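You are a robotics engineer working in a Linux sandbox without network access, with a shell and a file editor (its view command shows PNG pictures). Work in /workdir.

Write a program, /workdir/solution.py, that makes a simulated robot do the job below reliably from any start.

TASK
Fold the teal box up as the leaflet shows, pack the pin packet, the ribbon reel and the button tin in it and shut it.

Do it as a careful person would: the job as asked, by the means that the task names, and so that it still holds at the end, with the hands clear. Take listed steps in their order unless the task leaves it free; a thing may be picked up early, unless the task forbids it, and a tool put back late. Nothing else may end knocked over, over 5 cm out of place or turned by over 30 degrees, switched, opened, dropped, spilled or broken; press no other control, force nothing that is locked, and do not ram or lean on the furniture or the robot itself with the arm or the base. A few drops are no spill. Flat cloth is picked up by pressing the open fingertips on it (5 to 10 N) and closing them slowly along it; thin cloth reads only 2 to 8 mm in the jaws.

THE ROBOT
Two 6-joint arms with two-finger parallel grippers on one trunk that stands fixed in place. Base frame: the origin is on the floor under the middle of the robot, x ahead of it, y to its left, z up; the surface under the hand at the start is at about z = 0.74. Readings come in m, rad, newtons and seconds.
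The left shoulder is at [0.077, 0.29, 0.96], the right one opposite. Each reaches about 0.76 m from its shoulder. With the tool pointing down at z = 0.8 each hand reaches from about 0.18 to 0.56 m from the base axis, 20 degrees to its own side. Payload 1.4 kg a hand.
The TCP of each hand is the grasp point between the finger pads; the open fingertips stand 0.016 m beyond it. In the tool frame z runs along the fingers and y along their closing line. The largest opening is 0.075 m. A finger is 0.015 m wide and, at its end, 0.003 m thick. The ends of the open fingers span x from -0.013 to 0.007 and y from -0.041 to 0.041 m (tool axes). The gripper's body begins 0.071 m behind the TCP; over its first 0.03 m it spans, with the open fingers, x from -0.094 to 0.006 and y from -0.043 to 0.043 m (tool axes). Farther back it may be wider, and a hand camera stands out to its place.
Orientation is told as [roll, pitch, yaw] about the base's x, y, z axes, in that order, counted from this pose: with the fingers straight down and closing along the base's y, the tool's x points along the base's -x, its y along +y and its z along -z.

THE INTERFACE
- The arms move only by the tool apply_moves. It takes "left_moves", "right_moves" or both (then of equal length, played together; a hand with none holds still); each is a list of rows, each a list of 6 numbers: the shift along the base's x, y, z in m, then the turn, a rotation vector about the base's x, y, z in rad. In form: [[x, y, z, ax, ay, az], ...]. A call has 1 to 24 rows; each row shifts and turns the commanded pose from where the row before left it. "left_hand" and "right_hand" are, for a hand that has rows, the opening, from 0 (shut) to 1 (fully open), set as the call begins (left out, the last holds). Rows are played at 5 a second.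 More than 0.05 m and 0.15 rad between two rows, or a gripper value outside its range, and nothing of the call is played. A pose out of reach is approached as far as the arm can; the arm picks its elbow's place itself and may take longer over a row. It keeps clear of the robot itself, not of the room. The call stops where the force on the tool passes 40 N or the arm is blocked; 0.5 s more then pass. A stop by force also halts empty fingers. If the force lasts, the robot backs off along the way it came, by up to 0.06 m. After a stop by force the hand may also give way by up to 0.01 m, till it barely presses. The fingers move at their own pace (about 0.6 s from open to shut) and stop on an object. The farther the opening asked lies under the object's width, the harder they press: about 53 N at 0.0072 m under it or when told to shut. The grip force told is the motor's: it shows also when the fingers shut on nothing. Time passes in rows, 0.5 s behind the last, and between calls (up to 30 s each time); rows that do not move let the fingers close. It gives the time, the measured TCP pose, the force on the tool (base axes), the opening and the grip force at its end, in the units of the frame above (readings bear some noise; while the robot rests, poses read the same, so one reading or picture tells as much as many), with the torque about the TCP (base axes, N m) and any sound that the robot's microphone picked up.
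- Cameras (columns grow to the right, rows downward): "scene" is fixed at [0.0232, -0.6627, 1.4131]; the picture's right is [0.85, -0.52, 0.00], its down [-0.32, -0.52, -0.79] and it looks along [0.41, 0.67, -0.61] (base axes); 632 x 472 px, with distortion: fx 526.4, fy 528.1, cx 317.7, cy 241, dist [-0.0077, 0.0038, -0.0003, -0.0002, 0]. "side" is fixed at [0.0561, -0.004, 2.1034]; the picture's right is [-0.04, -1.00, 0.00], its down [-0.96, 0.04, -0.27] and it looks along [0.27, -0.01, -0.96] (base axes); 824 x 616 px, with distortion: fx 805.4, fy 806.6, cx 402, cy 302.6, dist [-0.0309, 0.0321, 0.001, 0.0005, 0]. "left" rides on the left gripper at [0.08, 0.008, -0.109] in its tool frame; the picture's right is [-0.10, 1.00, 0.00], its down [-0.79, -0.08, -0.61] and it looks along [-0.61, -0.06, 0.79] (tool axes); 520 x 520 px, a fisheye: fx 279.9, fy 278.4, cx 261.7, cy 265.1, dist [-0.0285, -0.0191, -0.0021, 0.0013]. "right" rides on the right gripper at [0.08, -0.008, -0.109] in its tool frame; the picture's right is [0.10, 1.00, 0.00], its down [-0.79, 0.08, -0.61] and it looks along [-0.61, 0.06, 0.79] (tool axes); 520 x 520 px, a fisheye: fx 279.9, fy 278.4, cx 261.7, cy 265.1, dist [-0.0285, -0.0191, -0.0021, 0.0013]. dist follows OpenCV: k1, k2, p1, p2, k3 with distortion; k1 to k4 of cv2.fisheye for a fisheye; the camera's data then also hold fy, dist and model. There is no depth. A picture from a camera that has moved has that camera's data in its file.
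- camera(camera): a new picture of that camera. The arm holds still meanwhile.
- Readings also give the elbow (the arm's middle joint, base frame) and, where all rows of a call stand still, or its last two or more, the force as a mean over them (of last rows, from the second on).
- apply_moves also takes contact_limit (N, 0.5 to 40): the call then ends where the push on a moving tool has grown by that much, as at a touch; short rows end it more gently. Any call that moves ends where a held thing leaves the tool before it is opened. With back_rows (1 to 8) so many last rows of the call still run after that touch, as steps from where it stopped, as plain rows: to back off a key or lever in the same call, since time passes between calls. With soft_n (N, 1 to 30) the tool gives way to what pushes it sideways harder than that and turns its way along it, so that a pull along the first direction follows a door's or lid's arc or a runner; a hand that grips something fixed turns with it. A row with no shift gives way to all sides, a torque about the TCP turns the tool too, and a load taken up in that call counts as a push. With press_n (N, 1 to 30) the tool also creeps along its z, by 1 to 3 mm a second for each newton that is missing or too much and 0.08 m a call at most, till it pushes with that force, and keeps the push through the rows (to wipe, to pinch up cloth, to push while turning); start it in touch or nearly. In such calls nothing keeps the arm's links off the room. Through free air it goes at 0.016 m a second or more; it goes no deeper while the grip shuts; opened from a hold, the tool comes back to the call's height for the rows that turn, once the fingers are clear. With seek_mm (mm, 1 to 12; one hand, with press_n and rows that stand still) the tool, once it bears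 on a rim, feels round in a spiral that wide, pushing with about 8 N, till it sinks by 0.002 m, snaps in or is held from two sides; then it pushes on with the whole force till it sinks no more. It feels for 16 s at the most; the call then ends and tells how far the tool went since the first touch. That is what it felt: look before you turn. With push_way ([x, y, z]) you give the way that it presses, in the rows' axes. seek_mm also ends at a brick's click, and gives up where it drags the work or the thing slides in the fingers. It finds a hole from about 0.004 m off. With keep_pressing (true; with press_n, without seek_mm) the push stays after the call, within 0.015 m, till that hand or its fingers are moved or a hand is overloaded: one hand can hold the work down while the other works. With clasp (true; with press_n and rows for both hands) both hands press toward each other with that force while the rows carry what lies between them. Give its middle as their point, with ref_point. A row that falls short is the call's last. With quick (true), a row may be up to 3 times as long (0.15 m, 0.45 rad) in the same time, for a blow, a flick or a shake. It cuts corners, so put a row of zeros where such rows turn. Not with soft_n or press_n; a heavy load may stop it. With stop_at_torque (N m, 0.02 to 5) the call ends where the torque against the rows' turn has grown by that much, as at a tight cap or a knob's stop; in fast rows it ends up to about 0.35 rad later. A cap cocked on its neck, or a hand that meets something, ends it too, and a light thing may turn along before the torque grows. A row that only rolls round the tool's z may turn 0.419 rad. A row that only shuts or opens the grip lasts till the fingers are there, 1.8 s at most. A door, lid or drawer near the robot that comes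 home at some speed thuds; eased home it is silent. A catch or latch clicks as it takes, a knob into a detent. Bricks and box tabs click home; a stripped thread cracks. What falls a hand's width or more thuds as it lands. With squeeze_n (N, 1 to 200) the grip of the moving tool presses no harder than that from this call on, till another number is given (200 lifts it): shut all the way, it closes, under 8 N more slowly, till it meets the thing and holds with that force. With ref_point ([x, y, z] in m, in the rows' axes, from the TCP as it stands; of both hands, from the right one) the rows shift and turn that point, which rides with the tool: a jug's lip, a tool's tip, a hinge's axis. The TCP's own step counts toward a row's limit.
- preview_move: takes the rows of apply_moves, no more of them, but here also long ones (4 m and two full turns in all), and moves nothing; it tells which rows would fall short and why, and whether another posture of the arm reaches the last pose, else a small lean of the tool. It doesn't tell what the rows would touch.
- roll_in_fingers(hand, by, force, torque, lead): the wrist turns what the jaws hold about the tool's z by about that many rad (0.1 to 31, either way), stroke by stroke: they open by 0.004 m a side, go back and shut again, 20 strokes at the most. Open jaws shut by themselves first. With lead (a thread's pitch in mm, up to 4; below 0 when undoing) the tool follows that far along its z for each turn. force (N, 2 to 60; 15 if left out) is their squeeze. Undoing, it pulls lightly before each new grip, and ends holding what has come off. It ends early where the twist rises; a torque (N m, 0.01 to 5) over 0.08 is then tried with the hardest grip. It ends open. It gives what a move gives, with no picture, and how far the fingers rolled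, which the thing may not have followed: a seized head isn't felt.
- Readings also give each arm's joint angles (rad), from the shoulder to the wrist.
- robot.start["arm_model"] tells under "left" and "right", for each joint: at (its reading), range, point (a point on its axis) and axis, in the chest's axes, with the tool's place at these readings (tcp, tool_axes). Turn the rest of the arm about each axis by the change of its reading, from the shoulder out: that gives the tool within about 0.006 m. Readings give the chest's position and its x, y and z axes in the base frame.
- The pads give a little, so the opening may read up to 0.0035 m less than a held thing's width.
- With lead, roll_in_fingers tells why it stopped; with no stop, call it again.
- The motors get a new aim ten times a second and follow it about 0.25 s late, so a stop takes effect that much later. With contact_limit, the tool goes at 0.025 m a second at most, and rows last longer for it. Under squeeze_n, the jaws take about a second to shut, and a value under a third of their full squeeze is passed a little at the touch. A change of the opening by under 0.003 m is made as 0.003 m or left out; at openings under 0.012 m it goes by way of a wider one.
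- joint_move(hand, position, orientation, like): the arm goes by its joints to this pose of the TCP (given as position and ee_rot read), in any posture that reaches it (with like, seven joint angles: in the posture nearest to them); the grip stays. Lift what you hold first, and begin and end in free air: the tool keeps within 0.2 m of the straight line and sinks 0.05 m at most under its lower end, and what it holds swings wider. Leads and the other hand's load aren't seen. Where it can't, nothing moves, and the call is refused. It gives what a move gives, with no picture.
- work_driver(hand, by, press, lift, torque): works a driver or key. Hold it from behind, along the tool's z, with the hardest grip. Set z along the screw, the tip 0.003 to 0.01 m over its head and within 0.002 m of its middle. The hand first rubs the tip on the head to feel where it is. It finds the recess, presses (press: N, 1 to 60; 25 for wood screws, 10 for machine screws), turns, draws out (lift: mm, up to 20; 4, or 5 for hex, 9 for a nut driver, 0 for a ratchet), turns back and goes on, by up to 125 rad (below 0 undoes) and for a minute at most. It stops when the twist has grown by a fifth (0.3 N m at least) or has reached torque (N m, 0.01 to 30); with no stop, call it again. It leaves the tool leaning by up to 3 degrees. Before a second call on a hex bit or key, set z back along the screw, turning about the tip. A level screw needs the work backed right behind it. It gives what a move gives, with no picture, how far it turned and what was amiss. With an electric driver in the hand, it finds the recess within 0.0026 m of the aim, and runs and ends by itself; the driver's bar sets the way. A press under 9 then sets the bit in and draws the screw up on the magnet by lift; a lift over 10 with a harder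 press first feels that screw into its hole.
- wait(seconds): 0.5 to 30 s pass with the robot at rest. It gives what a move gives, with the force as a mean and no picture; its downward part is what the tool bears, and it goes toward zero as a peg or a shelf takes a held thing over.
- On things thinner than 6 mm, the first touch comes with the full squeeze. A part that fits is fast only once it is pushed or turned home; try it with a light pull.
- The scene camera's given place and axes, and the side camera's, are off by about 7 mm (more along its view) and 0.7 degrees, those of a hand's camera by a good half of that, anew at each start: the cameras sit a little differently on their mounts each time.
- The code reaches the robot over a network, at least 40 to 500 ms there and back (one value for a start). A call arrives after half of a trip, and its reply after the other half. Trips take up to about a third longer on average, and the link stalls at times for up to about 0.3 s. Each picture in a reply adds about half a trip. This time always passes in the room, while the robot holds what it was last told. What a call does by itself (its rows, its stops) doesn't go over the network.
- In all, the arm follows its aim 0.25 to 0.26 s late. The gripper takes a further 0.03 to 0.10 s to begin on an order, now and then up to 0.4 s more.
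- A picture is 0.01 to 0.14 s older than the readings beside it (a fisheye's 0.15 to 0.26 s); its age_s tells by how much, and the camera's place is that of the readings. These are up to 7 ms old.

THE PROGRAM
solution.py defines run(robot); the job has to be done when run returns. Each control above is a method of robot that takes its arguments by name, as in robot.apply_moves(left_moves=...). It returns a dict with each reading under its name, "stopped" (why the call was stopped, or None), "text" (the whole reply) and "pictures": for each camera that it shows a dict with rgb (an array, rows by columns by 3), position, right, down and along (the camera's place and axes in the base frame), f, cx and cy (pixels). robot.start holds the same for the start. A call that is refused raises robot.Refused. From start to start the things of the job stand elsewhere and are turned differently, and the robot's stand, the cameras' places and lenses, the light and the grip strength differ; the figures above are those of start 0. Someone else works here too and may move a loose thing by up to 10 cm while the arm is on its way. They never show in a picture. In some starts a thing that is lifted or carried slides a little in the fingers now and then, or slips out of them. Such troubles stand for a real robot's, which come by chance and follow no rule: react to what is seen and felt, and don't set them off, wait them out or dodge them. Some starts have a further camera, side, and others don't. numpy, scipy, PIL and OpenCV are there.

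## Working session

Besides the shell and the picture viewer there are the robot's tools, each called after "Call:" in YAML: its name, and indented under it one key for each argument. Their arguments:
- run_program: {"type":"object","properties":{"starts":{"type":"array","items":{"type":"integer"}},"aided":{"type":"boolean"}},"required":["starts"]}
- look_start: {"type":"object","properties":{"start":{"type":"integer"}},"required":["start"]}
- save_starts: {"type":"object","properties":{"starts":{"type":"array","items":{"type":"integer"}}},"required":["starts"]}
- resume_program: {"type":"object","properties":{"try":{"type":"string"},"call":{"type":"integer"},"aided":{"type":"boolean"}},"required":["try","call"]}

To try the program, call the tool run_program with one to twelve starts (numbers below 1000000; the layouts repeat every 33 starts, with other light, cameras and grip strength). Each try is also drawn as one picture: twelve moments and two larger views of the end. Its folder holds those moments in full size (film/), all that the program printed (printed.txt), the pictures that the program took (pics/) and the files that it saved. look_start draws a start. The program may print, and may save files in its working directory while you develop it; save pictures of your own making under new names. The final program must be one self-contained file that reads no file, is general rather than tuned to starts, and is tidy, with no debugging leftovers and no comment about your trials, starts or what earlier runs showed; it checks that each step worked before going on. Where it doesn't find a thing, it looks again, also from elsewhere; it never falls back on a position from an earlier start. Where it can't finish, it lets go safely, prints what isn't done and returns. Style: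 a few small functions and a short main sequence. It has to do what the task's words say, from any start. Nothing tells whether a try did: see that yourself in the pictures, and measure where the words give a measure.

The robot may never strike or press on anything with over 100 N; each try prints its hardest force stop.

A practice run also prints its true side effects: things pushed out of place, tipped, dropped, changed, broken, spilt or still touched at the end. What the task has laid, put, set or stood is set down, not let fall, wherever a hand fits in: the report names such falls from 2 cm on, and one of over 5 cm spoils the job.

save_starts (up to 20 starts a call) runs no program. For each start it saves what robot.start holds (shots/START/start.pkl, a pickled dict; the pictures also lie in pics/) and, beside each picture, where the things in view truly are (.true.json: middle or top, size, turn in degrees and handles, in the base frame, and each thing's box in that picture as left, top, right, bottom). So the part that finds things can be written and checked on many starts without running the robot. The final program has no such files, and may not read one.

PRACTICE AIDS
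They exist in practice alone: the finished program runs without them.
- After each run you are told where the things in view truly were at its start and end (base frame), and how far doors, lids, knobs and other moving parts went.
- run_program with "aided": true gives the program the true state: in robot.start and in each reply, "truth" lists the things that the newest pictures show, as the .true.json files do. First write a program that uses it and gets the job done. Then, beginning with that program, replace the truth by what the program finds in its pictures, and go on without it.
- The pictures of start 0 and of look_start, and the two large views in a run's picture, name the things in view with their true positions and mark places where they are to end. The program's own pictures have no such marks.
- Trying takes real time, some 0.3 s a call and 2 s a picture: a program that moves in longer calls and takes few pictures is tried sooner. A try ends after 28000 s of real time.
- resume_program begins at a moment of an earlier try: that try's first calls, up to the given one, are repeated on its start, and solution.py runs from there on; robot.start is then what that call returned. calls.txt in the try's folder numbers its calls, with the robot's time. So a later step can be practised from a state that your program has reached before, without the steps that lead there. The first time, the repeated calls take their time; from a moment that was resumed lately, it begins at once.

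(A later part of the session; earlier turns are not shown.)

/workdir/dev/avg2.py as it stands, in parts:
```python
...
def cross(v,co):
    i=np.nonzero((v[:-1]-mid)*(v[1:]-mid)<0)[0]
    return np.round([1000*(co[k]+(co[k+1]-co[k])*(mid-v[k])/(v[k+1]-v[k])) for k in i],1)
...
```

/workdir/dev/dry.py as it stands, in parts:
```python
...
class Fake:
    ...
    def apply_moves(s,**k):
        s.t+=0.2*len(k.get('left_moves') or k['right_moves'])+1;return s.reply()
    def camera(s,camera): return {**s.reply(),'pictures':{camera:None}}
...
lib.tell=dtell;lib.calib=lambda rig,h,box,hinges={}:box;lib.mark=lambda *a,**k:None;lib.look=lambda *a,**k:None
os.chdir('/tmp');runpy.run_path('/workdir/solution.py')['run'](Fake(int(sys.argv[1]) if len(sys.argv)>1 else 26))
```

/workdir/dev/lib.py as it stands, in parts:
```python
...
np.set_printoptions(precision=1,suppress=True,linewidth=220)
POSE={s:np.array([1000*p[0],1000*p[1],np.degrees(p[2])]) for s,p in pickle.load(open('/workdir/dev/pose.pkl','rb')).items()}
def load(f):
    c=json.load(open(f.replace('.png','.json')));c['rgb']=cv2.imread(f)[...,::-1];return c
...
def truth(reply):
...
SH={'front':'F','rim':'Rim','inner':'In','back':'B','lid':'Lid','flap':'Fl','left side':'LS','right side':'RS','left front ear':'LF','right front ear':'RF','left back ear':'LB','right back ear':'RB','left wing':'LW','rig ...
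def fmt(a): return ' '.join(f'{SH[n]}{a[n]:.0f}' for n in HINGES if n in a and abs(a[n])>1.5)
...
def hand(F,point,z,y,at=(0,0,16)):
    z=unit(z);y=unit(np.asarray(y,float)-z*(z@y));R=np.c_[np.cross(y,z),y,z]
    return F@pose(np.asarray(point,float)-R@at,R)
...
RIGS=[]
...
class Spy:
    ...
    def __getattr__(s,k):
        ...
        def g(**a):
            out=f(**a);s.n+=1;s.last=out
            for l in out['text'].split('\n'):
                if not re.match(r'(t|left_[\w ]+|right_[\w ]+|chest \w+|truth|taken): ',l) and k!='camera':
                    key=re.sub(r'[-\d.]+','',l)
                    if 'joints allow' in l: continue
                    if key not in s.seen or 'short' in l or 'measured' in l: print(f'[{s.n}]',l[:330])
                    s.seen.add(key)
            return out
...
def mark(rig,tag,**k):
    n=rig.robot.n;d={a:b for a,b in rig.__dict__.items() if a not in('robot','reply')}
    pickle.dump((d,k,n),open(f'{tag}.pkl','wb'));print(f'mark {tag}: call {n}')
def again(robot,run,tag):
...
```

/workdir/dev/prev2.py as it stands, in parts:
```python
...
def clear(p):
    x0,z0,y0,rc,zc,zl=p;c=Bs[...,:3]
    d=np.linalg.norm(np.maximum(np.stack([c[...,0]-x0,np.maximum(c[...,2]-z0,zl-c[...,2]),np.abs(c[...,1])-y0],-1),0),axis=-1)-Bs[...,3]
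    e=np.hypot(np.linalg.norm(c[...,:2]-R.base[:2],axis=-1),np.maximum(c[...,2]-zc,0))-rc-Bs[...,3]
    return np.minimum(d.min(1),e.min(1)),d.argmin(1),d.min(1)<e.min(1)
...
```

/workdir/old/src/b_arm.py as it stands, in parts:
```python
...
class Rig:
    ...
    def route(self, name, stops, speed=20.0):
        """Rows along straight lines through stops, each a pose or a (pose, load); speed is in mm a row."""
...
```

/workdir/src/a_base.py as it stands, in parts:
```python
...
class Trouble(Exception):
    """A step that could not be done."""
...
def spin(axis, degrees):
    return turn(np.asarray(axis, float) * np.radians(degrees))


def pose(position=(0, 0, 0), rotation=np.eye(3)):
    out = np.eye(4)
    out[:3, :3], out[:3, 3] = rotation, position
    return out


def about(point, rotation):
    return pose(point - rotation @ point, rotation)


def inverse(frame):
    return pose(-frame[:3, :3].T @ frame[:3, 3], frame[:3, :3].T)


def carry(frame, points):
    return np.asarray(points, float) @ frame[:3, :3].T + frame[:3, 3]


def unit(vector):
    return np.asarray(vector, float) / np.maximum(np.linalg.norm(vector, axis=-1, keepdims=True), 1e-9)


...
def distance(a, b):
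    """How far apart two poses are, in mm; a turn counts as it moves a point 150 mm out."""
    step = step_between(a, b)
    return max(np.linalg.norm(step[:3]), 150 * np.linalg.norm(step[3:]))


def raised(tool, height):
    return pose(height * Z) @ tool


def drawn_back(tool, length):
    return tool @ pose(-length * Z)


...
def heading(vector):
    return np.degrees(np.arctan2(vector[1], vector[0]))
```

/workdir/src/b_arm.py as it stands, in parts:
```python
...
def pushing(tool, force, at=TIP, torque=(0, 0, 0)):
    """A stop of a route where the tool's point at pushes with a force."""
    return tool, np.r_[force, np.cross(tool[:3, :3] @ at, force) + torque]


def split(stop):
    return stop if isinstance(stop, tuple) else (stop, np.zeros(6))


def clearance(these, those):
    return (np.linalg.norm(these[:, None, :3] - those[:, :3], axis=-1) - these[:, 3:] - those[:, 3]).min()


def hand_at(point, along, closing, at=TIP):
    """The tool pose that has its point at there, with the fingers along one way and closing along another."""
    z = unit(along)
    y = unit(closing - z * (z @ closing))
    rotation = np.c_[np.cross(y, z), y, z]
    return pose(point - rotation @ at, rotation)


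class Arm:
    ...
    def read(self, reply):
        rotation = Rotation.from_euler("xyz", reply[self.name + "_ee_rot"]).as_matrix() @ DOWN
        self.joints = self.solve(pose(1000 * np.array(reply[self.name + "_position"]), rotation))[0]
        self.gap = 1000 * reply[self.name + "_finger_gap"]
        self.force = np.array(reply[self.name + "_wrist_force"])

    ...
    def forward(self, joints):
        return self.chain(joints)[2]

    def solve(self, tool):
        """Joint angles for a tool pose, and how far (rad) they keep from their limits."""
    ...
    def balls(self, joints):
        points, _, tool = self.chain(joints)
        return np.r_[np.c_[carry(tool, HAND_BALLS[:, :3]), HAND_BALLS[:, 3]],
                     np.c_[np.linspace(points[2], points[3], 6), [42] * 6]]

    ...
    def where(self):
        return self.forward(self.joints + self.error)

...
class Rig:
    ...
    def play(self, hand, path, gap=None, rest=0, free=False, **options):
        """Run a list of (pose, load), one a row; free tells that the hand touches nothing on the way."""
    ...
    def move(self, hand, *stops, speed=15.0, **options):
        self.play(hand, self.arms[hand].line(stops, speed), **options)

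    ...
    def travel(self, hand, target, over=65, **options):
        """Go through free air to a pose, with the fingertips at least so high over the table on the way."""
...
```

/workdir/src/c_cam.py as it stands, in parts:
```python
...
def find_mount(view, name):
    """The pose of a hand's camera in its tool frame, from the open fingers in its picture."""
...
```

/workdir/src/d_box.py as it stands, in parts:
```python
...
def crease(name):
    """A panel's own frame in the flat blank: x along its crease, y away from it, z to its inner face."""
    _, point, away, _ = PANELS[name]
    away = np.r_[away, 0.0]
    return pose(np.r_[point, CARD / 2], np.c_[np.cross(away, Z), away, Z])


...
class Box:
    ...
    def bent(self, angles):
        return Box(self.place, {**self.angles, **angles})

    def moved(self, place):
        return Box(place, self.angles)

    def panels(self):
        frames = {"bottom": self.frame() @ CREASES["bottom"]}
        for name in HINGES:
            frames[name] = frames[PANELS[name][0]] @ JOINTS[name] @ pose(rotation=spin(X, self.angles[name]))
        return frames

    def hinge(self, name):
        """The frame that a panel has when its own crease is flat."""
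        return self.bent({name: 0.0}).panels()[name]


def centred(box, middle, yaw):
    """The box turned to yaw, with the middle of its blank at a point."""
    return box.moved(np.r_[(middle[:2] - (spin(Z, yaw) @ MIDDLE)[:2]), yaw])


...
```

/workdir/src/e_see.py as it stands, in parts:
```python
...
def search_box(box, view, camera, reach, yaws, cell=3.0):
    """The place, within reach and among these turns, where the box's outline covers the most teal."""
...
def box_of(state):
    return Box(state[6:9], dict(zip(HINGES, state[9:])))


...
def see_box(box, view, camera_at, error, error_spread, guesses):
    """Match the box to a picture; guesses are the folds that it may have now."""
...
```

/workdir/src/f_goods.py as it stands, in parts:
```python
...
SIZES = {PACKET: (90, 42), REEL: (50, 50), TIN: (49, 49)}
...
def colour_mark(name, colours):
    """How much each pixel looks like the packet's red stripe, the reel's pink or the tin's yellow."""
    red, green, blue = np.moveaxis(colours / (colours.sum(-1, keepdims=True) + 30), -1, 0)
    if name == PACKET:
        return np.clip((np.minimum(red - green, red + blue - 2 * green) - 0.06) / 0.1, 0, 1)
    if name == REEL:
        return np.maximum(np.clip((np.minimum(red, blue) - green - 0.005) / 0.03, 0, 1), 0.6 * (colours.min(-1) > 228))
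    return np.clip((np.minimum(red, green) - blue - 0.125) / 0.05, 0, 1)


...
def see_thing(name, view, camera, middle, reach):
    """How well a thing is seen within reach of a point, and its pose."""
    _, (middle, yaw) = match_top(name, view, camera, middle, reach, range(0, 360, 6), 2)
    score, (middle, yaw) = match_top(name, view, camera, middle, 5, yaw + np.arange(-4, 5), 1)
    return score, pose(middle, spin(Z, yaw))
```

```bash
cd /workdir; sed -i 's/np.clip((np.minimum(red, green) - blue - 0.125) \/ 0.05, 0, 1)/np.clip((np.minimum(2 * green - red - blue, red - blue) - 0.03) \/ 0.07, 0, 1)/' src/f_goods.py
cat > src/g_job.py <<'E'


# ---------------------------------------------------------------- keeping track

BIAS = np.array([0.012, 0.012, 0.012, 0.05, 0.05, 0.05])         # rad that a joint's reading may be off throughout
PLAY = np.array([0.003, 0.005, 0.005, 0.012, 0.012, 0.012])      # and what a posture may add to that
LOOKOUTS = {"left": [(300, 220, 15, 0), (340, 90, 22, 35), (260, 330, 10, -35), (400, 180, 35, 0)],
            "right": [(290, -200, 15, 0), (330, -360, 15, 50), (300, -60, 15, -35), (400, -260, 35, 0)]}
PARKS = {"left": pose([250, 260, 960], DOWN), "right": pose([250, -420, 960], DOWN)}


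def leaning(point, toward, lean, at=TIP, twist=0.0):
    """A hand that leans toward a side with its camera under it, and is then twisted about the vertical."""
    toward = unit(toward * (X + Y))
    tool = hand_at(point, -sin(lean) * toward - cos(lean) * Z, np.cross(toward, Z), at)
    return about(np.asarray(point, float), spin(Z, twist)) @ tool


class Job(Rig):
    """The rig with what it has seen: the box, the goods and the errors of its own readings."""

    def __init__(self, robot):
        super().__init__(robot)
        self.box, self.guesses, self.goods = Box((420, -150, -90)), [], {}
        self.bias, self.doubt = np.zeros(12), np.diag(np.r_[BIAS, BIAS, 30, 30, 10] ** 2)
        self.seen_from, self.picture, self.mount_miss = None, None, dict.fromkeys(HANDS, np.inf)

    def take_in(self, reply):
        super().take_in(reply)
        self.seen_from = None

    def shoot(self, hand):
        """Take a picture; while the fingers are open it also tells how the camera is mounted."""
        arm, self.picture = self.arms[hand], self.view(hand)
        if self.mount_miss[hand] > 0.3 and arm.gap > OPEN - 1:
            mount, miss = find_mount(self.picture, hand)
            if miss < self.mount_miss[hand]:
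                arm.mount, self.mount_miss[hand] = mount, miss
        return self.picture

    def look(self, hand, reach=120, turns=40):
        """Look at the box with a hand's camera and tell whether it was made out."""
        arm, view = self.arms[hand], self.shoot(hand)
        own = np.arange(6) + 6 * HANDS.index(hand)
        bias, spread = self.bias[own], np.sqrt(np.diag(self.doubt)[own] + PLAY ** 2)

        def camera_at(error):
            return arm.forward(arm.joints + error) @ arm.mount

        score, *sight = see_box(self.box, view, camera_at, bias, spread, self.guesses)
        if score < 0.75:
            box = search_box(self.box, view, camera_at(bias), reach, np.arange(-turns, turns + 1, 4))
            box = search_box(box, view, camera_at(bias), 30, np.arange(-6, 7, 2))
            better, *other = see_box(box, view, camera_at, bias, spread, self.guesses)
            if better > max(score + 0.1, 0.55):
                score, sight, self.box = better, other, box
        self.score = score
        if score < 0.5:
            return False
        arm.error = self.absorb(own, *sight)
        self.guesses, self.seen_from = [], hand
        return True

    def absorb(self, own, angles, angle_spreads, stiffness, pull):
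        """Weigh a sight against what was known, for a box that lay still, shifted a little or was moved."""
        mean = np.r_[self.bias, self.box.place, np.zeros(6), angles]
        unit_rows = np.eye(len(mean))
        to_state = np.r_[unit_rows[own] + unit_rows[15:21], unit_rows[12:15], unit_rows[21:]]
        stiffness, pull = to_state.T @ stiffness @ to_state, to_state.T @ (pull - stiffness @ to_state @ mean)
        trials = []
        for shift in (1, 7, 40):
            prior = block_diag(self.doubt + np.diag(np.r_[[0] * 12, shift, shift, shift / 2.5] ** 2),
                               np.diag(np.r_[PLAY, angle_spreads] ** 2))
            gain = unit_rows + stiffness @ prior
            doubt = prior @ np.linalg.inv(gain)
            trials.append((pull @ doubt @ pull - np.linalg.slogdet(gain)[1], doubt))
        doubt = max(trials, key=lambda trial: trial[0])[1]
        mean = mean + doubt @ pull
        self.bias, self.doubt, self.box = mean[:12], doubt[:15, :15], box_of(to_state @ mean)
        self.box.place[2] = (self.box.place[2] + 290) % 360 - 290
        return (to_state @ mean)[:6]

    def lookout(self, hand, index):
        x, y, lean, twist = LOOKOUTS[hand][index]
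        point = np.array([x, y, TABLE + 240])
        self.travel(hand, leaning(point, self.arms[hand].base - point, lean, twist=twist), gap=OPEN, squeeze_n=200)

    def find_box(self, hand):
        """Look for the box from high up, from one place after another."""
        for index in range(len(LOOKOUTS[hand])):
            self.lookout(hand, index)
            if self.look(hand, reach=240, turns=180):
                return
        raise Trouble("the box is not to be seen")

    def see(self, hand):
        if not self.look(hand):
            self.find_box(hand)

    def hover(self, hand, target, **options):
        """Go to a pose over the box and look; if the box is not where it was, the step has to be planned anew."""
        before = self.box.frame()
        if self.seen_from != hand or distance(self.arms[hand].goal(), target) > 30:
            self.travel(hand, target, **options)
            self.see(hand)
        if distance(before, self.box.frame()) > 25 or distance(self.arms[hand].goal(), target) > 45:
            raise Trouble("the box has moved")

    def room(self, hand, stops):
        other = self.arms[HANDS[hand == "left"]]
        return self.arms[hand].room(stops, other.balls(other.joints + other.error))

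    def choose(self, hand, options, route):
        """The first of some options whose route has ample room, else the one with the most."""
        arm = self.arms[hand]

        def merit(index):
            stops = route(*options[index])
            twist = abs(arm.solve(split(stops[0])[0])[0][5] - arm.joints[5])
            return min(self.room(hand, stops), 0.2) - 0.1 * index / len(options) - 0.02 * twist

        best = options[max(range(len(options)), key=merit)]
        if self.room(hand, route(*best)) < -0.02:
            raise Trouble(f"the {hand} hand has no room for a step")
        return best

    def let_go(self, hand):
        """Stop pushing, open the fingers and draw the hand back and up."""
        arm = self.arms[hand]
        here = arm.where()
        for stops in ([here], [drawn_back(here, 25)], [raised(drawn_back(here, 25), 45)]):
            try:
                self.move(hand, *stops, gap=OPEN, squeeze_n=200, speed=25)
            except Trouble:
                continue

    def park(self, hand):
        if distance(self.arms[hand].goal(), PARKS[hand]) > 30:
            if self.arms[hand].goal()[2, 3] < TABLE + 90:
                self.let_go(hand)
            self.travel(hand, PARKS[hand], gap=OPEN)

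    def repeat(self, step, done, tries, hand="right"):
        """Do a step till it is seen to be done, and tell whether it is."""
        for _ in range(tries):
            if done():
                return True
            try:
                step()
            except Trouble as trouble:
                self.note(trouble)
                if self.seen_from != hand:
                    self.let_go(hand)
            if self.seen_from != hand:
                self.see(hand)
        return done()

    def note(self, trouble):
        print("trying again:", trouble)
E
cat > src/h_fold.py <<'E'


# ---------------------------------------------------------------- moving and holding the box

SIDES = ("left side", "right side")
FOLDING, PACKING = (380, -350, -17), (400, -165, -180)     # the box's places for the two halves of the job
TURNING = np.array([435.0, -295.0, 0])                     # where its middle is while it is turned round


def survey(job):
    """Find the box and the goods, and learn the arms' errors on the way."""
    job.lookout("left", 0)
    job.find_box("right")
    job.lookout("right", 1)
    job.look("right")
    job.park("right")
    find_goods(job)
    job.park("left")


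def find_goods(job):
    arm, scores = job.arms["left"], dict.fromkeys(SIZES, 0.6)
    for index in range(len(LOOKOUTS["left"])):
        job.lookout("left", index)
        job.look("left")
        for name in SIZES:
            score, place = see_thing(name, job.picture, arm.where() @ arm.mount, np.array([470, 100, TABLE + 16]), 300)
            if score > scores[name]:
                scores[name], job.goods[name] = score, place
        if index and len(job.goods) == len(SIZES):
            return
    raise Trouble("not all the goods are to be seen")


def clear_of_tray(job, place):
    """A place for the box, swung round the right arm's base till it keeps off the tray."""
    base, goods = job.arms["right"].base, np.array([thing[:2, 3] for thing in job.goods.values()])
    for angle in range(0, -16, -1):
        box = job.box.moved(np.r_[carry(about(base, spin(Z, angle)), np.r_[place[:2], 0])[:2], place[2] + angle])
        points = np.concatenate([carry(frame, BORDERS[name][0]) for name, frame in box.panels().items()])
        if np.linalg.norm(points[:, None, :2] - goods, axis=-1).min() > 110:
            break
    return box


def way_to(box, goal):
    """Boxes along the way to a goal; a wide turn is made where there is room for it."""
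    ends = [np.r_[carry(end.frame(), MIDDLE)[:2], end.place[2]] for end in (box, goal)]
    if abs(ends[1][2] - ends[0][2]) > 30:
        spot = np.array([TURNING[0], min(TURNING[1], ends[1][1])])
        ends[1:1] = [np.r_[spot, ends[0][2] + share * (ends[1][2] - ends[0][2])] for share in (0.15, 0.8)]
    marks = [mark for a, b in zip(ends, ends[1:])
             for mark in np.linspace(a, b, 2 + int(np.abs((b - a) / [20, 20, 7]).max()))[1:]]
    return [box] + [centred(box, mark, mark[2]) for mark in marks]


def wall_grip(box, name, along, flip):
    if name == "front":
        return box.frame() @ hand_at(np.array([along, -73.2, 22]), -Z, Y * flip)
    wall = box.bent({name: np.clip(box.angles[name], 80, 96)}).panels()[name]
    return wall @ hand_at(np.array([along, 22, 0]), -Y, Z * flip)


def drag(job, goal):
    """Take the box by a wall and bring it as far toward a goal as that grip allows."""
    def reachable(*grip):
        tools = []
        for box in way_to(job.box, goal):
            tool = wall_grip(box, *grip)
            if job.room("right", [tool, raised(tool, 50)]) < 0.04:
                break
            tools.append(tool)
        return tools

    walls = [name for name in ("front", *SIDES) if job.box.angles[name] > 60]
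    grip = max(((name, along, flip) for along in (0, -25, 25) for name in walls for flip in (1, -1)),
               key=lambda grip: len(reachable(*grip)))
    if len(reachable(*grip)) < 2:
        raise Trouble("the box is out of reach")
    job.hover("right", raised(wall_grip(job.box, *grip), 50), gap=OPEN)
    tools, boxes = reachable(*grip) or [wall_grip(job.box, *grip)], way_to(job.box, goal)
    job.move("right", tools[0], gap=45, speed=12)
    if not 1 < job.grip("right", 0) < 14:
        raise Trouble("the wall is not between the fingers")
    job.move("right", *[raised(tool, 3) for tool in tools], tools[-1], speed=25, rest=1)
    job.box = boxes[len(tools) - 1]
    job.grip("right", 45)
    job.move("right", raised(tools[-1], 55), gap=OPEN, rest=1, free=True)


def bring(job, place):
    goal = clear_of_tray(job, place)
    if distance(job.box.frame(), goal.frame()) > 22:
        job.park("left")
    if not job.repeat(lambda: drag(job, goal), lambda: distance(job.box.frame(), goal.frame()) < 22, 6):
        raise Trouble("the box could not be brought into reach")


def hold_down(job, spot, gap=OPEN):
    """Press the left hand's two fingertips on a spot, given in the box's frame, and leave them there."""
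    arm, corner = job.arms["left"], np.array([6, 0, 16.0])
    goods = np.array([np.r_[thing[:3, 3] - 25 * Z, 45] for thing in job.goods.values()])

    def tool(lean, twist):
        point = carry(job.box.frame(), spot)
        return leaning(point, arm.base - point, lean, corner, twist)

    def step():
        square = (heading(job.box.frame()[:3, 1]) - heading(arm.base - carry(job.box.frame(), spot)) + 90) % 180 - 90
        options = [(lean, share * square * (spot[1] < 70)) for lean in (45, 41, 37) for share in (1, 0.7, 0.4, 0)]
        option = job.choose("left", [option for option in options if arm.room([tool(*option)], goods) > 0] or options,
                            lambda *option: [tool(*option), raised(tool(*option), 65)])
        job.hover("left", raised(tool(*option), 65), gap=OPEN)
        job.move("left", tool(*option), pushing(tool(*option), -11.5 * Z, corner), gap=gap, speed=12, rest=1)
        if abs(carry(arm.where(), corner)[2] - TABLE - spot[2]) > 9:
            raise Trouble("the left hand has met something")
        job.seen_from = "left"

    if not job.repeat(step, lambda: arm.load[2] < -10 and job.seen_from == "left", 4, "left"):
        raise Trouble("the box could not be held down")


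# ---------------------------------------------------------------- creasing

ROLL = 31.0


def clamp(line, flip, inside, gap, roll, height=0.0, down=0.0, outer=0.0):
    """An upright hand astride a crease. Its pin finger stands so far inside, and roll lifts the outer finger.

    The hand presses down with down (N), of which the outer fingertip takes outer.
    """
    rotation, pin = spin(X, roll) @ np.c_[np.cross(Y * flip, -Z), Y * flip, -Z], TIP - flip * (gap + 2.7) / 2 * Y
    tool = line @ pose(np.array([0, -inside - 1.35, height + CARD / 2]) - rotation @ pin, rotation)
    return pushing(tool, -down * Z, pin, -line[:3, 0] * outer * gap * cos(roll))


def free_edge(box, name):
    """How far from its crease, and at what angle, the edge lies by which a panel is lifted."""
    panel, point = {"rim": ("inner", (0, 39.9, 0)), "front": ("inner", (0, 0, -CARD / 2))}.get(
        name, (name, (0, OUTLINES[name][:, 1].max(), 0)))
    _, out, up = carry(inverse(box.hinge(name)) @ box.panels()[panel], point)
    return np.hypot(out, up), heading((out, up))


def lifting_way(width, inside, angle, limit):
    """Rows of (panel's angle, roll, gap) in which the outer pad keeps its hold on the rising edge."""
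    above_tip, way = max(0, width * sin(angle) - 1), []
    for now in np.arange(angle, limit):
        edge = np.array([inside + width * cos(now) + 1.35 * sin(now), width * sin(now) - 1.35 * cos(now) - 1.35])
        roll = heading(edge) - np.degrees(np.arcsin(min(1, above_tip / np.linalg.norm(edge))))
        if roll > ROLL or now > 86 + roll:
            break
        row = np.array([now, roll, np.sqrt(max(edge @ edge - above_tip ** 2, 1))])
        if len(way) > 1 and np.abs((row - way[-2])[1:] / [4, 2.2]).max() < 1:
            way.pop()
        way.append(row)
    return way


def level(job, line, flip, stop):
    """Stand both fingertips down and take from the readings what the arm's error is there."""
    arm = job.arms["right"]
    for _ in range(3):
        job.move("right", stop, speed=14, rest=1)
        tool = inverse(line) @ arm.where()
        tip, skew = carry(tool, TIP), -2.06 - np.degrees(np.arcsin(tool[2, 1] * flip))
        if abs(skew) > 8 or abs(tip[2]) > 9:
            raise Trouble("the fingertips have not come down as they should")
        arm.error = arm.solve(line @ pose(-tip[2] * Z) @ about(tip, spin(X, skew)) @ tool)[0] - arm.joints
        if abs(skew) < 1.5 and abs(tip[2]) < 3:
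            return


def clamp_options(name):
    if name in ("rim", "front"):
        return [(-16 * flip, flip) for flip in (1, -1)]
    middle = {"left wing": 10, "right wing": -10}.get(name, 0)
    return [(middle + shift, flip) for shift in ((0, -20, 20, -40, 40) if name in SIDES else (0, -15, 15))
            for flip in (1, -1)]


def clamp_route(box, name, along, flip):
    line = box.hinge(name) @ pose(along * X)
    return [clamp(line, flip, 25, OPEN, -2, 60), clamp(line, flip, 25, OPEN, 0), clamp(line, flip, 35, 60, ROLL)]


def stroke(job, name, peak, hold):
    """Pin the card inside a crease with one finger and lift the panel with the other; past upright, press it over."""
    arm = job.arms["right"]
    along, flip = job.choose("right", clamp_options(name), lambda *option: clamp_route(job.box, name, *option))
    job.hover("right", clamp_route(job.box, name, along, flip)[0][0], gap=OPEN)
    line, (width, angle) = job.box.hinge(name) @ pose(along * X), free_edge(job.box, name)
    edge, low = width * cos(angle), angle < 25
    inside = min(46 if name == "rim" else 50, (73.6 if low else 69) - edge)

    def at(gap, roll, height=0.0, out=0.0, **forces):
        return clamp(line, flip, inside - out, gap, roll, height, **forces)

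    job.guesses = ([{"rim": 0.42 * total, "inner": 0.58 * total} for total in range(0, 135, 4)] if name == "rim"
                   else [{name: guess} for guess in range(0, 128, 4)])
    job.move("right", at(OPEN, -2, 45, 8 * low), at(OPEN, -2, 8, 8 * low), speed=20, gap=OPEN)
    if low:
        level(job, line, flip, at(OPEN, -2, 0, 8, down=17, outer=8.5))
        job.move("right", at(OPEN, -5, 4, 8, down=2, outer=2), at(OPEN, -5, 4, -10, down=2, outer=2),
                 at(OPEN, -2, 0, -6, down=28, outer=2.5 if angle < 12 else 11), speed=12)
    else:
        job.move("right", at(OPEN, -2), at(OPEN, -2, down=27, outer=3), speed=12)
    floor = lifting_way(width, inside, angle, peak)[-1][2] - 1 if low or peak < 90 else inside + 4
    gap = job.grip("right", floor, 18, rest=2 if low else 6)
    pin = carry(inverse(line) @ arm.where(), TIP - flip * (gap + 2.7) / 2 * Y)
    line = line @ pose((pin[1] + inside + 1.35) * Y)
    if gap > inside + edge - 9:
        way = lifting_way(width, gap - edge, angle, peak)
    else:
        way = [(90, roll, gap) for roll in np.linspace(0, ROLL if peak > 90 else 5, 8)]
    job.play("right", [at(gap, roll, down=27, outer=-6 * cos(now) * min(1, (now - angle) / 25)) for now, roll, gap in way],
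             floor, rest=1)
    roll = way[-1][1]
    if peak > 90 and not low and arm.gap < inside + 8:
        lever = inside * sin(ROLL) + 1
        tips = [np.array([inside + lever * cos(now) + 1.35 * sin(now), lever * sin(now) - 1.35 * cos(now) - 1.35])
                for now in np.linspace(90 + ROLL, peak, 4)]
        job.move("right", *[at(np.linalg.norm(tip), heading(tip), down=27, outer=outer)
                            for tip, outer in zip(tips, (4, 12, 15, 15))], gap=np.linalg.norm(tips[-1]), speed=12, rest=2)
        job.wait(hold)
        job.move("right", at(arm.gap, ROLL, down=14), speed=25)
        roll = ROLL
    job.move("right", at(0.7 * arm.gap + 0.3 * OPEN, 0.9 * roll, down=12), at(OPEN, 0.6 * roll, down=10),
             at(OPEN, 5, 0, 3, down=6), at(OPEN, 5, 0, 3), gap=OPEN, squeeze_n=200, speed=25)
    job.move("right", at(OPEN, -2, 60, inside - 25), speed=20, rest=1, free=True)


def crease_up(job, name, enough, peak=175, hold=8):
    """Crease a panel, stroke by stroke, till it stands by itself at enough degrees."""
    def angle():
        return job.box.angles[name] + (job.box.angles["inner"] if name == "rim" else 0)

    if not job.repeat(lambda: stroke(job, name, peak, hold), lambda: angle() >= enough, 10) and angle() < enough - 10:
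        raise Trouble(f"the {name} does not stay folded")


def fold_sides(job):
    """Raise one side where the blank lies, take the blank by it to the right hand, and raise the other."""
    def ease(name):
        return max(job.room("right", clamp_route(job.box, name, *option)) for option in clamp_options(name))

    first, second = sorted(SIDES, key=ease, reverse=True)
    crease_up(job, first, 70)
    bring(job, FOLDING)
    hold_down(job, (-10, 278, 3))
    crease_up(job, second, 89)
    crease_up(job, first, 89)


# ---------------------------------------------------------------- ears and front wall

def ear_grip(box, name, angle, flip, twist=0.0):
    """The hand that pinches an ear from above, twisting it inward with twist (N mm)."""
    side = PANELS[name][0]
    ear = box.bent({side: 89, name: angle}).panels()[name]
    down = -np.sign(ear[2, 0])
    return pushing(ear @ hand_at(np.array([3 * down, 42, 0]), X * down, Z * flip), np.zeros(3), torque=twist * ear[:3, 0])


def bend_ear(job, name):
    start = job.box.angles[name]

    def arc(first, last, flip, twist=0.0):
        return [ear_grip(job.box, name, angle, flip, twist) for angle in np.linspace(first, last, 9)]

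    top, flip = job.choose("right", [(top, flip) for top in (155, 150, 145, 135) for flip in (1, -1)],
                           lambda top, flip: arc(start, top, flip))
    job.hover("right", raised(ear_grip(job.box, name, start, flip)[0], 55), gap=OPEN)
    start, job.guesses = job.box.angles[name], [{name: guess} for guess in range(0, 124, 4)]
    tool = ear_grip(job.box, name, start, flip)[0]
    job.move("right", raised(tool, 40), tool, gap=32, speed=12)
    if not 1 < job.grip("right", 0) < 5:
        raise Trouble("the ear is not between the fingers")
    job.move("right", *arc(start, top, flip, 230), speed=25, rest=1)
    job.wait(12)
    job.move("right", *arc(top, 0.59 * top, flip, 20), speed=25)
    job.grip("right", 25)
    job.move("right", raised(job.arms["right"].goal(), 35))
    job.move("right", raised(job.arms["right"].goal(), 22), gap=OPEN, rest=1, free=True)


def fold_ears(job):
    for name, enough in (("right back ear", 76), ("left back ear", 76), ("right front ear", 84), ("left front ear", 84)):
        if not job.repeat(lambda: bend_ear(job, name), lambda: job.box.angles[name] >= enough, 3):
            if job.box.angles[name] < enough - 10:
                raise Trouble(f"the {name} does not stay folded")


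def astride(box, flip, y, z, lean, gap, inward=0.0, down=0.0, twist=0.0):
    """A hand astride the front wall, with its inner fingertip at y, z of the box and leaning out to the front."""
    rotation, frame = spin(X, lean), box.frame()
    tool = frame @ hand_at(np.array([0, y, z]), rotation @ -Z, rotation @ Y * flip, TIP + flip * gap / 2 * Y)
    return pushing(tool, inward * frame[:3, 1] - down * Z, TIP - flip * gap / 2 * Y, -twist * frame[:3, 0])


def rolling_way(box, flip):
    _, y, z = carry(inverse(box.frame()) @ box.panels()["inner"], [0, 28, -CARD / 2])
    return [astride(box, flip, *row) for row in [
        (y - 9, z + 3, 26, 46), (-88, 55, 26, 46, 2, 1), (-64, 43, 17, 46, 3, 4, 120), (-54, 38, 12, 34, 4, 4, 120),
        (-46, 33, 7, 34, 5, 5, 170), (-43, 27, 3, 34, 5, 6, 200), (-53, 23, 2, 24, 3, 7, 150), (-67, 22, 0, 11, 2, 6)]]


def roll_front(job):
    """Roll the inner wall over the ears with one finger, then pinch both walls and wipe down till the tabs click."""
    flip, = job.choose("right", [(1,), (-1,)], lambda flip: rolling_way(job.box, flip))
    job.hover("right", raised(rolling_way(job.box, flip)[0][0], 40), gap=OPEN, over=80)
    way = rolling_way(job.box, flip)
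    job.guesses = [{"front": 90, "rim": 86, "inner": 94}] + [
        {"front": front, "rim": 0.42 * total, "inner": 0.58 * total} for front in range(20, 95, 6) for total in range(60, 150, 8)]
    job.move("right", way[0], gap=46, speed=12)
    job.move("right", *way[1:3], speed=10)
    job.move("right", *way[3:6], gap=34, speed=10)
    job.move("right", way[6], gap=24, speed=8)
    job.move("right", way[7], gap=0, squeeze_n=12, speed=4, rest=3)
    job.move("right", astride(job.box, flip, -67, 9, 0, 11, 2, 26), speed=8, rest=1)
    job.move("right", astride(job.box, flip, -58, 12, 0, 30), gap=30, squeeze_n=200, speed=25)
    job.move("right", astride(job.box, flip, -36, 14, 0, OPEN), gap=OPEN)
    job.move("right", astride(job.box, flip, -36, 90, 0, OPEN), rest=1, free=True)


def fold_front(job):
    crease_up(job, "rim", 72, hold=3)
    crease_up(job, "front", 27, peak=88)
    if not job.repeat(lambda: roll_front(job), lambda: job.box.angles["rim"] + job.box.angles["inner"] > 160, 1):
        raise Trouble("the front wall's tabs do not catch")
E
cat > dev/harness.py <<'E'
from lib import *
import lib,time,traceback
T0=[0]
def log(*a):
    with open('log.txt','a') as f: print(*a,file=f)
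def tr(job):
    pl,a,_=truth(job.reply);return f'{pl[:3] if pl is not None else "-"} {fmt(a)}'
class Spy2(Spy):
    def __getattr__(s,k):
        f=getattr(s.r,k)
        def g(**a):
            out=f(**a);s.n+=1
            for l in out['text'].split('\n'):
                if k!='camera' and not re.match(r'(t|left_[\w ]+|right_[\w ]+|chest \w+|truth|taken): ',l) and 'joints allow' not in l:
                    key=re.sub(r'[-\d.]+','',l)
                    if key not in s.seen or 'heard' in l or 'short' in l: log(f'[{s.n}]',l[:200])
                    s.seen.add(key)
            return out
        return g
_look,_play=Job.look,Rig.play
def look_(job,hand,*a,**k):
    before=(job.box,list(job.guesses),job.bias.copy(),job.doubt.copy());ok=_look(job,hand,*a,**k);arm=job.arms[hand];pl,an,_=truth(job.reply)
    d='-' if pl is None else (job.box.place-pl[:3]+180)%360-180
    bad=' '.join(f'{SH[n]}{job.box.angles[n]:.0f}/{an[n]:.0f}' for n in an if abs(an[n]-job.box.angles[n])>3.5)
    log(f'L{job.robot.n} t{job.reply["t"]:.0f} {hand[0]} s{job.score:.2f} {job.box.place.round()} d{d} {fmt(job.box.angles)}',('| '+bad) if bad else '')
    pickle.dump((hand,before,arm.joints,arm.mount,arm.error,job.box,pl,an),open(f'look{job.robot.n}.pkl','wb'))
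    return ok
def play_(job,hand,path,*a,**k):
    try: _play(job,hand,path,*a,**k)
    finally:
        arm=job.arms[hand];B=inverse(job.box.frame());fr=sys._getframe(1)
        while fr.f_code.co_name in('move','grip','play_'): fr=fr.f_back
        if fr.f_code.co_name not in('travel','settle'): log(f'  m{job.robot.n} {fr.f_code.co_name} {hand[0]} tip{carry(B@arm.where(),TIP).round()} off{(carry(B@arm.where(),TIP)-carry(B@arm.goal(),TIP)).round()} g{arm.gap:.0f} f{(B[:3,:3]@arm.force).round()} {tr(job)}')
import sys
Job.look=look_;Rig.play=play_;Job.note=lambda job,t:log('  TROUBLE',t)
def stage(job,tag):
    pickle.dump(({a:b for a,b in job.__dict__.items() if a not in('robot','reply','picture')},job.robot.n),open(f'{tag}.pkl','wb'));log(f'mark {tag}: call {job.robot.n} t{job.reply["t"]:.0f}')
def begin(robot,run=None,tag=None,s='*'):
    job=Job(Spy2(robot))
    if run:
        d,job.robot.n=pickle.load(open(sorted(glob.glob(f'/workdir/runs/{run:03d}_start{s}/{tag}.pkl'))[0],'rb'));job.__dict__.update(d);job.seen_from=None
    lib.RIGS.append(job);return job
def go(job,*steps):
    try:
        for f in steps: f(job);stage(job,f.__name__)
    except Exception as e:
        log('FAILED',traceback.format_exc() if not isinstance(e,Trouble) else e);print('FAILED',repr(e))
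    print(f't{job.reply["t"]:.0f}',fmt(job.box.angles))
E
cat > dev/dry2.py <<'E'
"dry run with a robot that just follows and a box that obeys: python3 dev/dry2.py starts..."
import sys,os,runpy;sys.path.insert(0,'/workdir/dev')
from harness import *
import harness
TR=pickle.load(open('/workdir/dev/trays.pkl','rb'))
class Fake:
    Refused=RuntimeError
    def __init__(s,n): s.start=start(n);s.t=0;s.n=n;s.g={h:75 for h in HANDS}
    def reply(s):
        out={'t':s.t,'stopped':None,'text':'','truth':[]}
        for h,a in lib.RIGS[-1].arms.items():
            T=a.forward(a.aim);out[h+'_position']=T[:3,3]/1000;out[h+'_ee_rot']=Rotation.from_matrix(T[:3,:3]@DOWN).as_euler('xyz')
            out[h+'_finger_gap']=s.g[h]/1000;out[h+'_wrist_force']=np.zeros(3)
        return out
    def apply_moves(s,**k):
        for h in HANDS:
            if h+'_hand' in k: s.g[h]=max(75*k[h+'_hand'],HELD[0])
        s.t+=0.2*len(k.get('left_moves') or k['right_moves'])+1;return s.reply()
    def wait(s,seconds): s.t+=seconds;return s.reply()
HELD=[2.5]
def flook(job,hand,*a,**k):
    if not hasattr(job,'f'): job.f=1;job.box=Box(POSE[S]);job.box.place[2]=(job.box.place[2]+290)%360-290;job.goods={n:pose(TR[S][n][0],spin(Z,TR[S][n][1])) for n in SIZES}
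    if job.guesses:
        g=job.guesses[0];A=job.box.angles
        if 'front' in g and 'rim' in g: new=g
        elif 'rim' in g: t=min(83,A['rim']+A['inner']+25);new={'rim':.42*t,'inner':.58*t}
        elif 'lid' in g: new=g
        else:
            n=list(g)[0];a=A[n];new={n:88 if 'ear' in n else a+16 if a<25 else 72 if n=='flap' else 95}
        job.box=job.box.bent(new)
    job.guesses=[];job.seen_from=hand;job.reply['t']+=1;return True
Job.look=flook;lib.find_goods=lambda job:None
row=Arm.row;low={}
def spyrow(a,T,load):
    q=a.solve(T)[0];o=[b for b in lib.RIGS[-1].arms.values() if b is not a][0];B=a.balls(q)
    new=[a.room([T],np.array([[0,0,0,1.]])),clearance(B,o.balls(o.aim)),(B[:10,2]-B[:10,3]).min()-TABLE];low['v']=np.minimum(low.get('v',999),new)
    return row(a,T,load)
Arm.row=spyrow
def st(job,tag): v=low.pop('v',[0,0,0]);OUT.append(f'{tag[-5:]}:{v[0]:.2f}/{v[1]:.0f}/{v[2]:.0f}')
harness.stage=st;os.chdir('/tmp');Job.note=lambda job,t:OUT.append(f'<{t}>')
for S in map(int,sys.argv[1:]):
    OUT=[];open('log.txt','w');low.clear();print(S,end=' ');runpy.run_path('/workdir/solution.py')['run'](Fake(S));print('   ',*OUT[:14])
E
cat > solution.py <<'E'
import sys;sys.path.insert(0,'/workdir/dev')
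from harness import *
def run(robot):
    go(begin(robot),survey,fold_sides,fold_ears,fold_front)
E
time python3 dev/dry2.py 0 17 25 15 4; grep -A12 FAILED /tmp/log.txt
```

```text
0 t411 F90 Rim86 In94 LS95 LF88 LB88 RS95 RF88 RB88
    urvey:0.15/106/271 sides:0.29/126/17 _ears:0.10/11/87 front:0.26/180/42
17 t433 F90 Rim86 In94 LS95 LF88 LB88 RS95 RF88 RB88
    urvey:0.15/197/271 sides:0.00/125/17 _ears:0.10/11/87 front:0.26/180/42
25 t418 F90 Rim86 In94 LS95 LF88 LB88 RS95 RF88 RB88
    urvey:0.15/264/271 sides:0.06/125/17 _ears:0.10/11/87 front:0.26/180/42
15 t411 F90 Rim86 In94 LS95 LF88 LB88 RS95 RF88 RB88
    urvey:0.15/232/271 sides:0.32/120/28 _ears:0.03/7/87 front:0.15/170/42
4 t429 F90 Rim86 In94 LS95 LF88 LB88 RS95 RF88 RB88
    urvey:0.15/116/271 sides:0.07/123/17 _ears:0.10/11/87 front:0.26/180/42
real	0m23.254s
user	0m22.815s
sys	0m0.490s
```

```bash
cd /workdir; python3 - <<'E'
s=open('src/g_job.py').read()
s=s.replace("other.balls(other.joints + other.error))","other.balls(other.joints + other.error) + [0, 0, 0, 28])")
open('src/g_job.py','w').write(s)
s=open('dev/dry2.py').read()
s=s.replace("    return row(a,T,load)\n","    if os.environ.get('V') and (new[1]<32 or new[0]<0.03 or new[2]<10): log('LOW',a.name,np.array(new)*[100,1,1],(100*q).round())\n    return row(a,T,load)\n")
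open('dev/dry2.py','w').write(s)
E
V=1 python3 dev/dry2.py 0; grep -A1 LOW /tmp/log.txt | cut -c1-120 | head -50
```

```text
0 FAILED Trouble('the left back ear does not stay folded')
t195 LS95 RS95 RB88
    urvey:0.15/106/271 sides:0.29/126/17 <the right hand has no room for a step> <the right hand has no room for a step> <the right hand has no room for a step>
```

```bash
cd /workdir; cat > dev/t4.py <<'E'
from lib import *
st=start(0);R,L=Arm('right',st),Arm('left',st);c=np.array([6,0,16.])
for place in [(380,-350,-17),(380,-350,-8),(380,-350,-26),(358,-419,-30)]:
  box=Box(place).bent({'left side':92,'right side':92})
  for spot in [(-10,278,3),(20,280,3),(0,245,3)]:
    p=carry(box.frame(),spot);T=leaning(p,L.base-p,45,c);LB=L.balls(L.solve(T)[0]);o=[]
    for n in ('left back ear','right back ear'):
        for f in (1,-1):
            G=[ear_grip(box,n,a,f)[0] for a in np.linspace(0,150,11)]+[raised(ear_grip(box,n,a,f)[0],55) for a in (0,88)]
            o.append(f'{n[0]}{f}: {min(R.solve(g)[1] for g in G):.2f}/{min(clearance(R.balls(R.solve(g)[0]),LB) for g in G):.0f}')
    print(place,spot,round(L.solve(T)[1],2),*o)
E
cd dev; python3 t4.py
```

```text
(380, -350, -17) (-10, 278, 3) 1.21 l1: -1.03/13 l-1: 0.76/11 r1: -1.05/43 r-1: 0.21/45
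(380, -350, -17) (20, 280, 3) 1.13 l1: -1.03/26 l-1: 0.76/22 r1: -1.05/28 r-1: 0.21/30
(380, -350, -17) (0, 245, 3) 1.14 l1: -1.03/-7 l-1: 0.76/-17 r1: -1.05/13 r-1: 0.21/18
(380, -350, -8) (-10, 278, 3) 1.13 l1: -1.07/18 l-1: 0.76/16 r1: -0.96/51 r-1: 0.33/52
(380, -350, -8) (20, 280, 3) 1.24 l1: -1.07/28 l-1: 0.76/25 r1: -0.96/36 r-1: 0.33/37
(380, -350, -8) (0, 245, 3) 1.23 l1: -1.07/-5 l-1: 0.76/-12 r1: -0.96/21 r-1: 0.33/25
(380, -350, -26) (-10, 278, 3) 1.09 l1: -0.96/11 l-1: 0.67/8 r1: -0.93/36 r-1: 0.09/38
(380, -350, -26) (20, 280, 3) 0.94 l1: -0.96/23 l-1: 0.67/20 r1: -0.93/22 r-1: 0.09/24
(380, -350, -26) (0, 245, 3) 1.02 l1: -0.96/-8 l-1: 0.67/-18 r1: -0.93/6 r-1: 0.09/12
(358, -419, -30) (-10, 278, 3) 0.61 l1: -1.03/11 l-1: 0.75/8 r1: -1.05/37 r-1: 0.20/39
(358, -419, -30) (20, 280, 3) 0.2 l1: -1.03/23 l-1: 0.75/20 r1: -1.05/23 r-1: 0.20/25
(358, -419, -30) (0, 245, 3) 0.32 l1: -1.03/-7 l-1: 0.75/-18 r1: -1.05/7 r-1: 0.20/12
```

```bash
cd /workdir; cat > dev/t4.py <<'E'
from lib import *
st=start(0);R,L=Arm('right',st),Arm('left',st);c=np.array([6,0,16.])
for place in [(380,-350,-17),(370,-385,-23),(358,-419,-30)]:
  box=Box(place).bent({'left side':92,'right side':92})
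  for spot,tw,ln in [((10,278,3),0,45),((10,278,3),-20,45),((10,278,3),-35,45),((10,278,3),-50,45),((10,278,3),-35,37)]:
    p=carry(box.frame(),spot);T=leaning(p,L.base-p,ln,c,tw);LB=L.balls(L.solve(T)[0]);o=[]
    for n in ('left back ear','right back ear'):
        for f in (-1,):
            G=[ear_grip(box,n,a,f)[0] for a in np.linspace(0,150,11)]+[raised(ear_grip(box,n,a,f)[0],55) for a in (0,88)]
            o.append(f'{n[0]}{f}: {min(R.solve(g)[1] for g in G):.2f}/{min(clearance(R.balls(R.solve(g)[0]),LB) for g in G):.0f}')
    print(place,tw,ln,round(L.solve(T)[1],2),round(L.solve(raised(T,65))[1],2),*o)
E
cd dev; python3 t4.py
```

```text
(380, -350, -17) 0 45 1.16 1.3 l-1: 0.76/16 r-1: 0.21/33
(380, -350, -17) -20 45 1.14 1.25 l-1: 0.76/25 r-1: 0.21/46
(380, -350, -17) -35 45 1.05 1.05 l-1: 0.76/34 r-1: 0.21/56
(380, -350, -17) -50 45 0.86 0.77 l-1: 0.76/43 r-1: 0.21/58
(380, -350, -17) -35 37 0.89 0.79 l-1: 0.76/21 r-1: 0.21/40
(370, -385, -23) 0 45 1.01 0.96 l-1: 0.75/15 r-1: 0.21/31
(370, -385, -23) -20 45 0.9 0.83 l-1: 0.75/23 r-1: 0.21/43
(370, -385, -23) -35 45 0.65 0.57 l-1: 0.75/31 r-1: 0.21/53
(370, -385, -23) -50 45 0.24 0.15 l-1: 0.75/41 r-1: 0.21/59
(370, -385, -23) -35 37 0.27 0.16 l-1: 0.75/20 r-1: 0.21/37
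(358, -419, -30) 0 45 0.34 0.27 l-1: 0.75/15 r-1: 0.20/28
(358, -419, -30) -20 45 0.21 0.14 l-1: 0.75/20 r-1: 0.20/40
(358, -419, -30) -35 45 -0.07 -0.15 l-1: 0.75/28 r-1: 0.20/51
(358, -419, -30) -50 45 -0.51 -0.6 l-1: 0.75/38 r-1: 0.20/75
(358, -419, -30) -35 37 -0.49 -0.59 l-1: 0.75/17 r-1: 0.20/54
```

```bash
cd /workdir; python3 - <<'E'
s=open('src/g_job.py').read()
s=s.replace("+ [0, 0, 0, 28])","+ [0, 0, 0, 12])")
open('src/g_job.py','w').write(s)
s=open('src/h_fold.py').read()
s=s.replace("options = [(lean, share * square * (spot[1] < 70)) for lean in (45, 41, 37) for share in (1, 0.7, 0.4, 0)]","options = [(lean, np.clip(square, -most, most)) for lean in (45, 41, 37) for most in (50, 40, 30, 20, 10, 0)]").replace("(-10, 278, 3)","(10, 276, 3)")
open('src/h_fold.py','w').write(s)
E
python3 dev/dry2.py 0 15 2 | cut -c1-200; sed -i 's/survey,fold_sides,fold_ears,fold_front/survey,fold_sides/' solution.py
```

```text
0 t411 F90 Rim86 In94 LS95 LF88 LB88 RS95 RF88 RB88
    urvey:0.15/106/271 sides:0.30/125/17 _ears:0.10/14/87 front:0.26/173/42
15 t411 F90 Rim86 In94 LS95 LF88 LB88 RS95 RF88 RB88
    urvey:0.15/232/271 sides:0.19/130/17 _ears:0.03/18/87 front:0.15/180/42
2 t413 F90 Rim86 In94 LS95 LF88 LB88 RS95 RF88 RB88
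    urvey:0.15/264/268 sides:0.30/129/17 _ears:0.08/17/87 front:0.24/178/42
```

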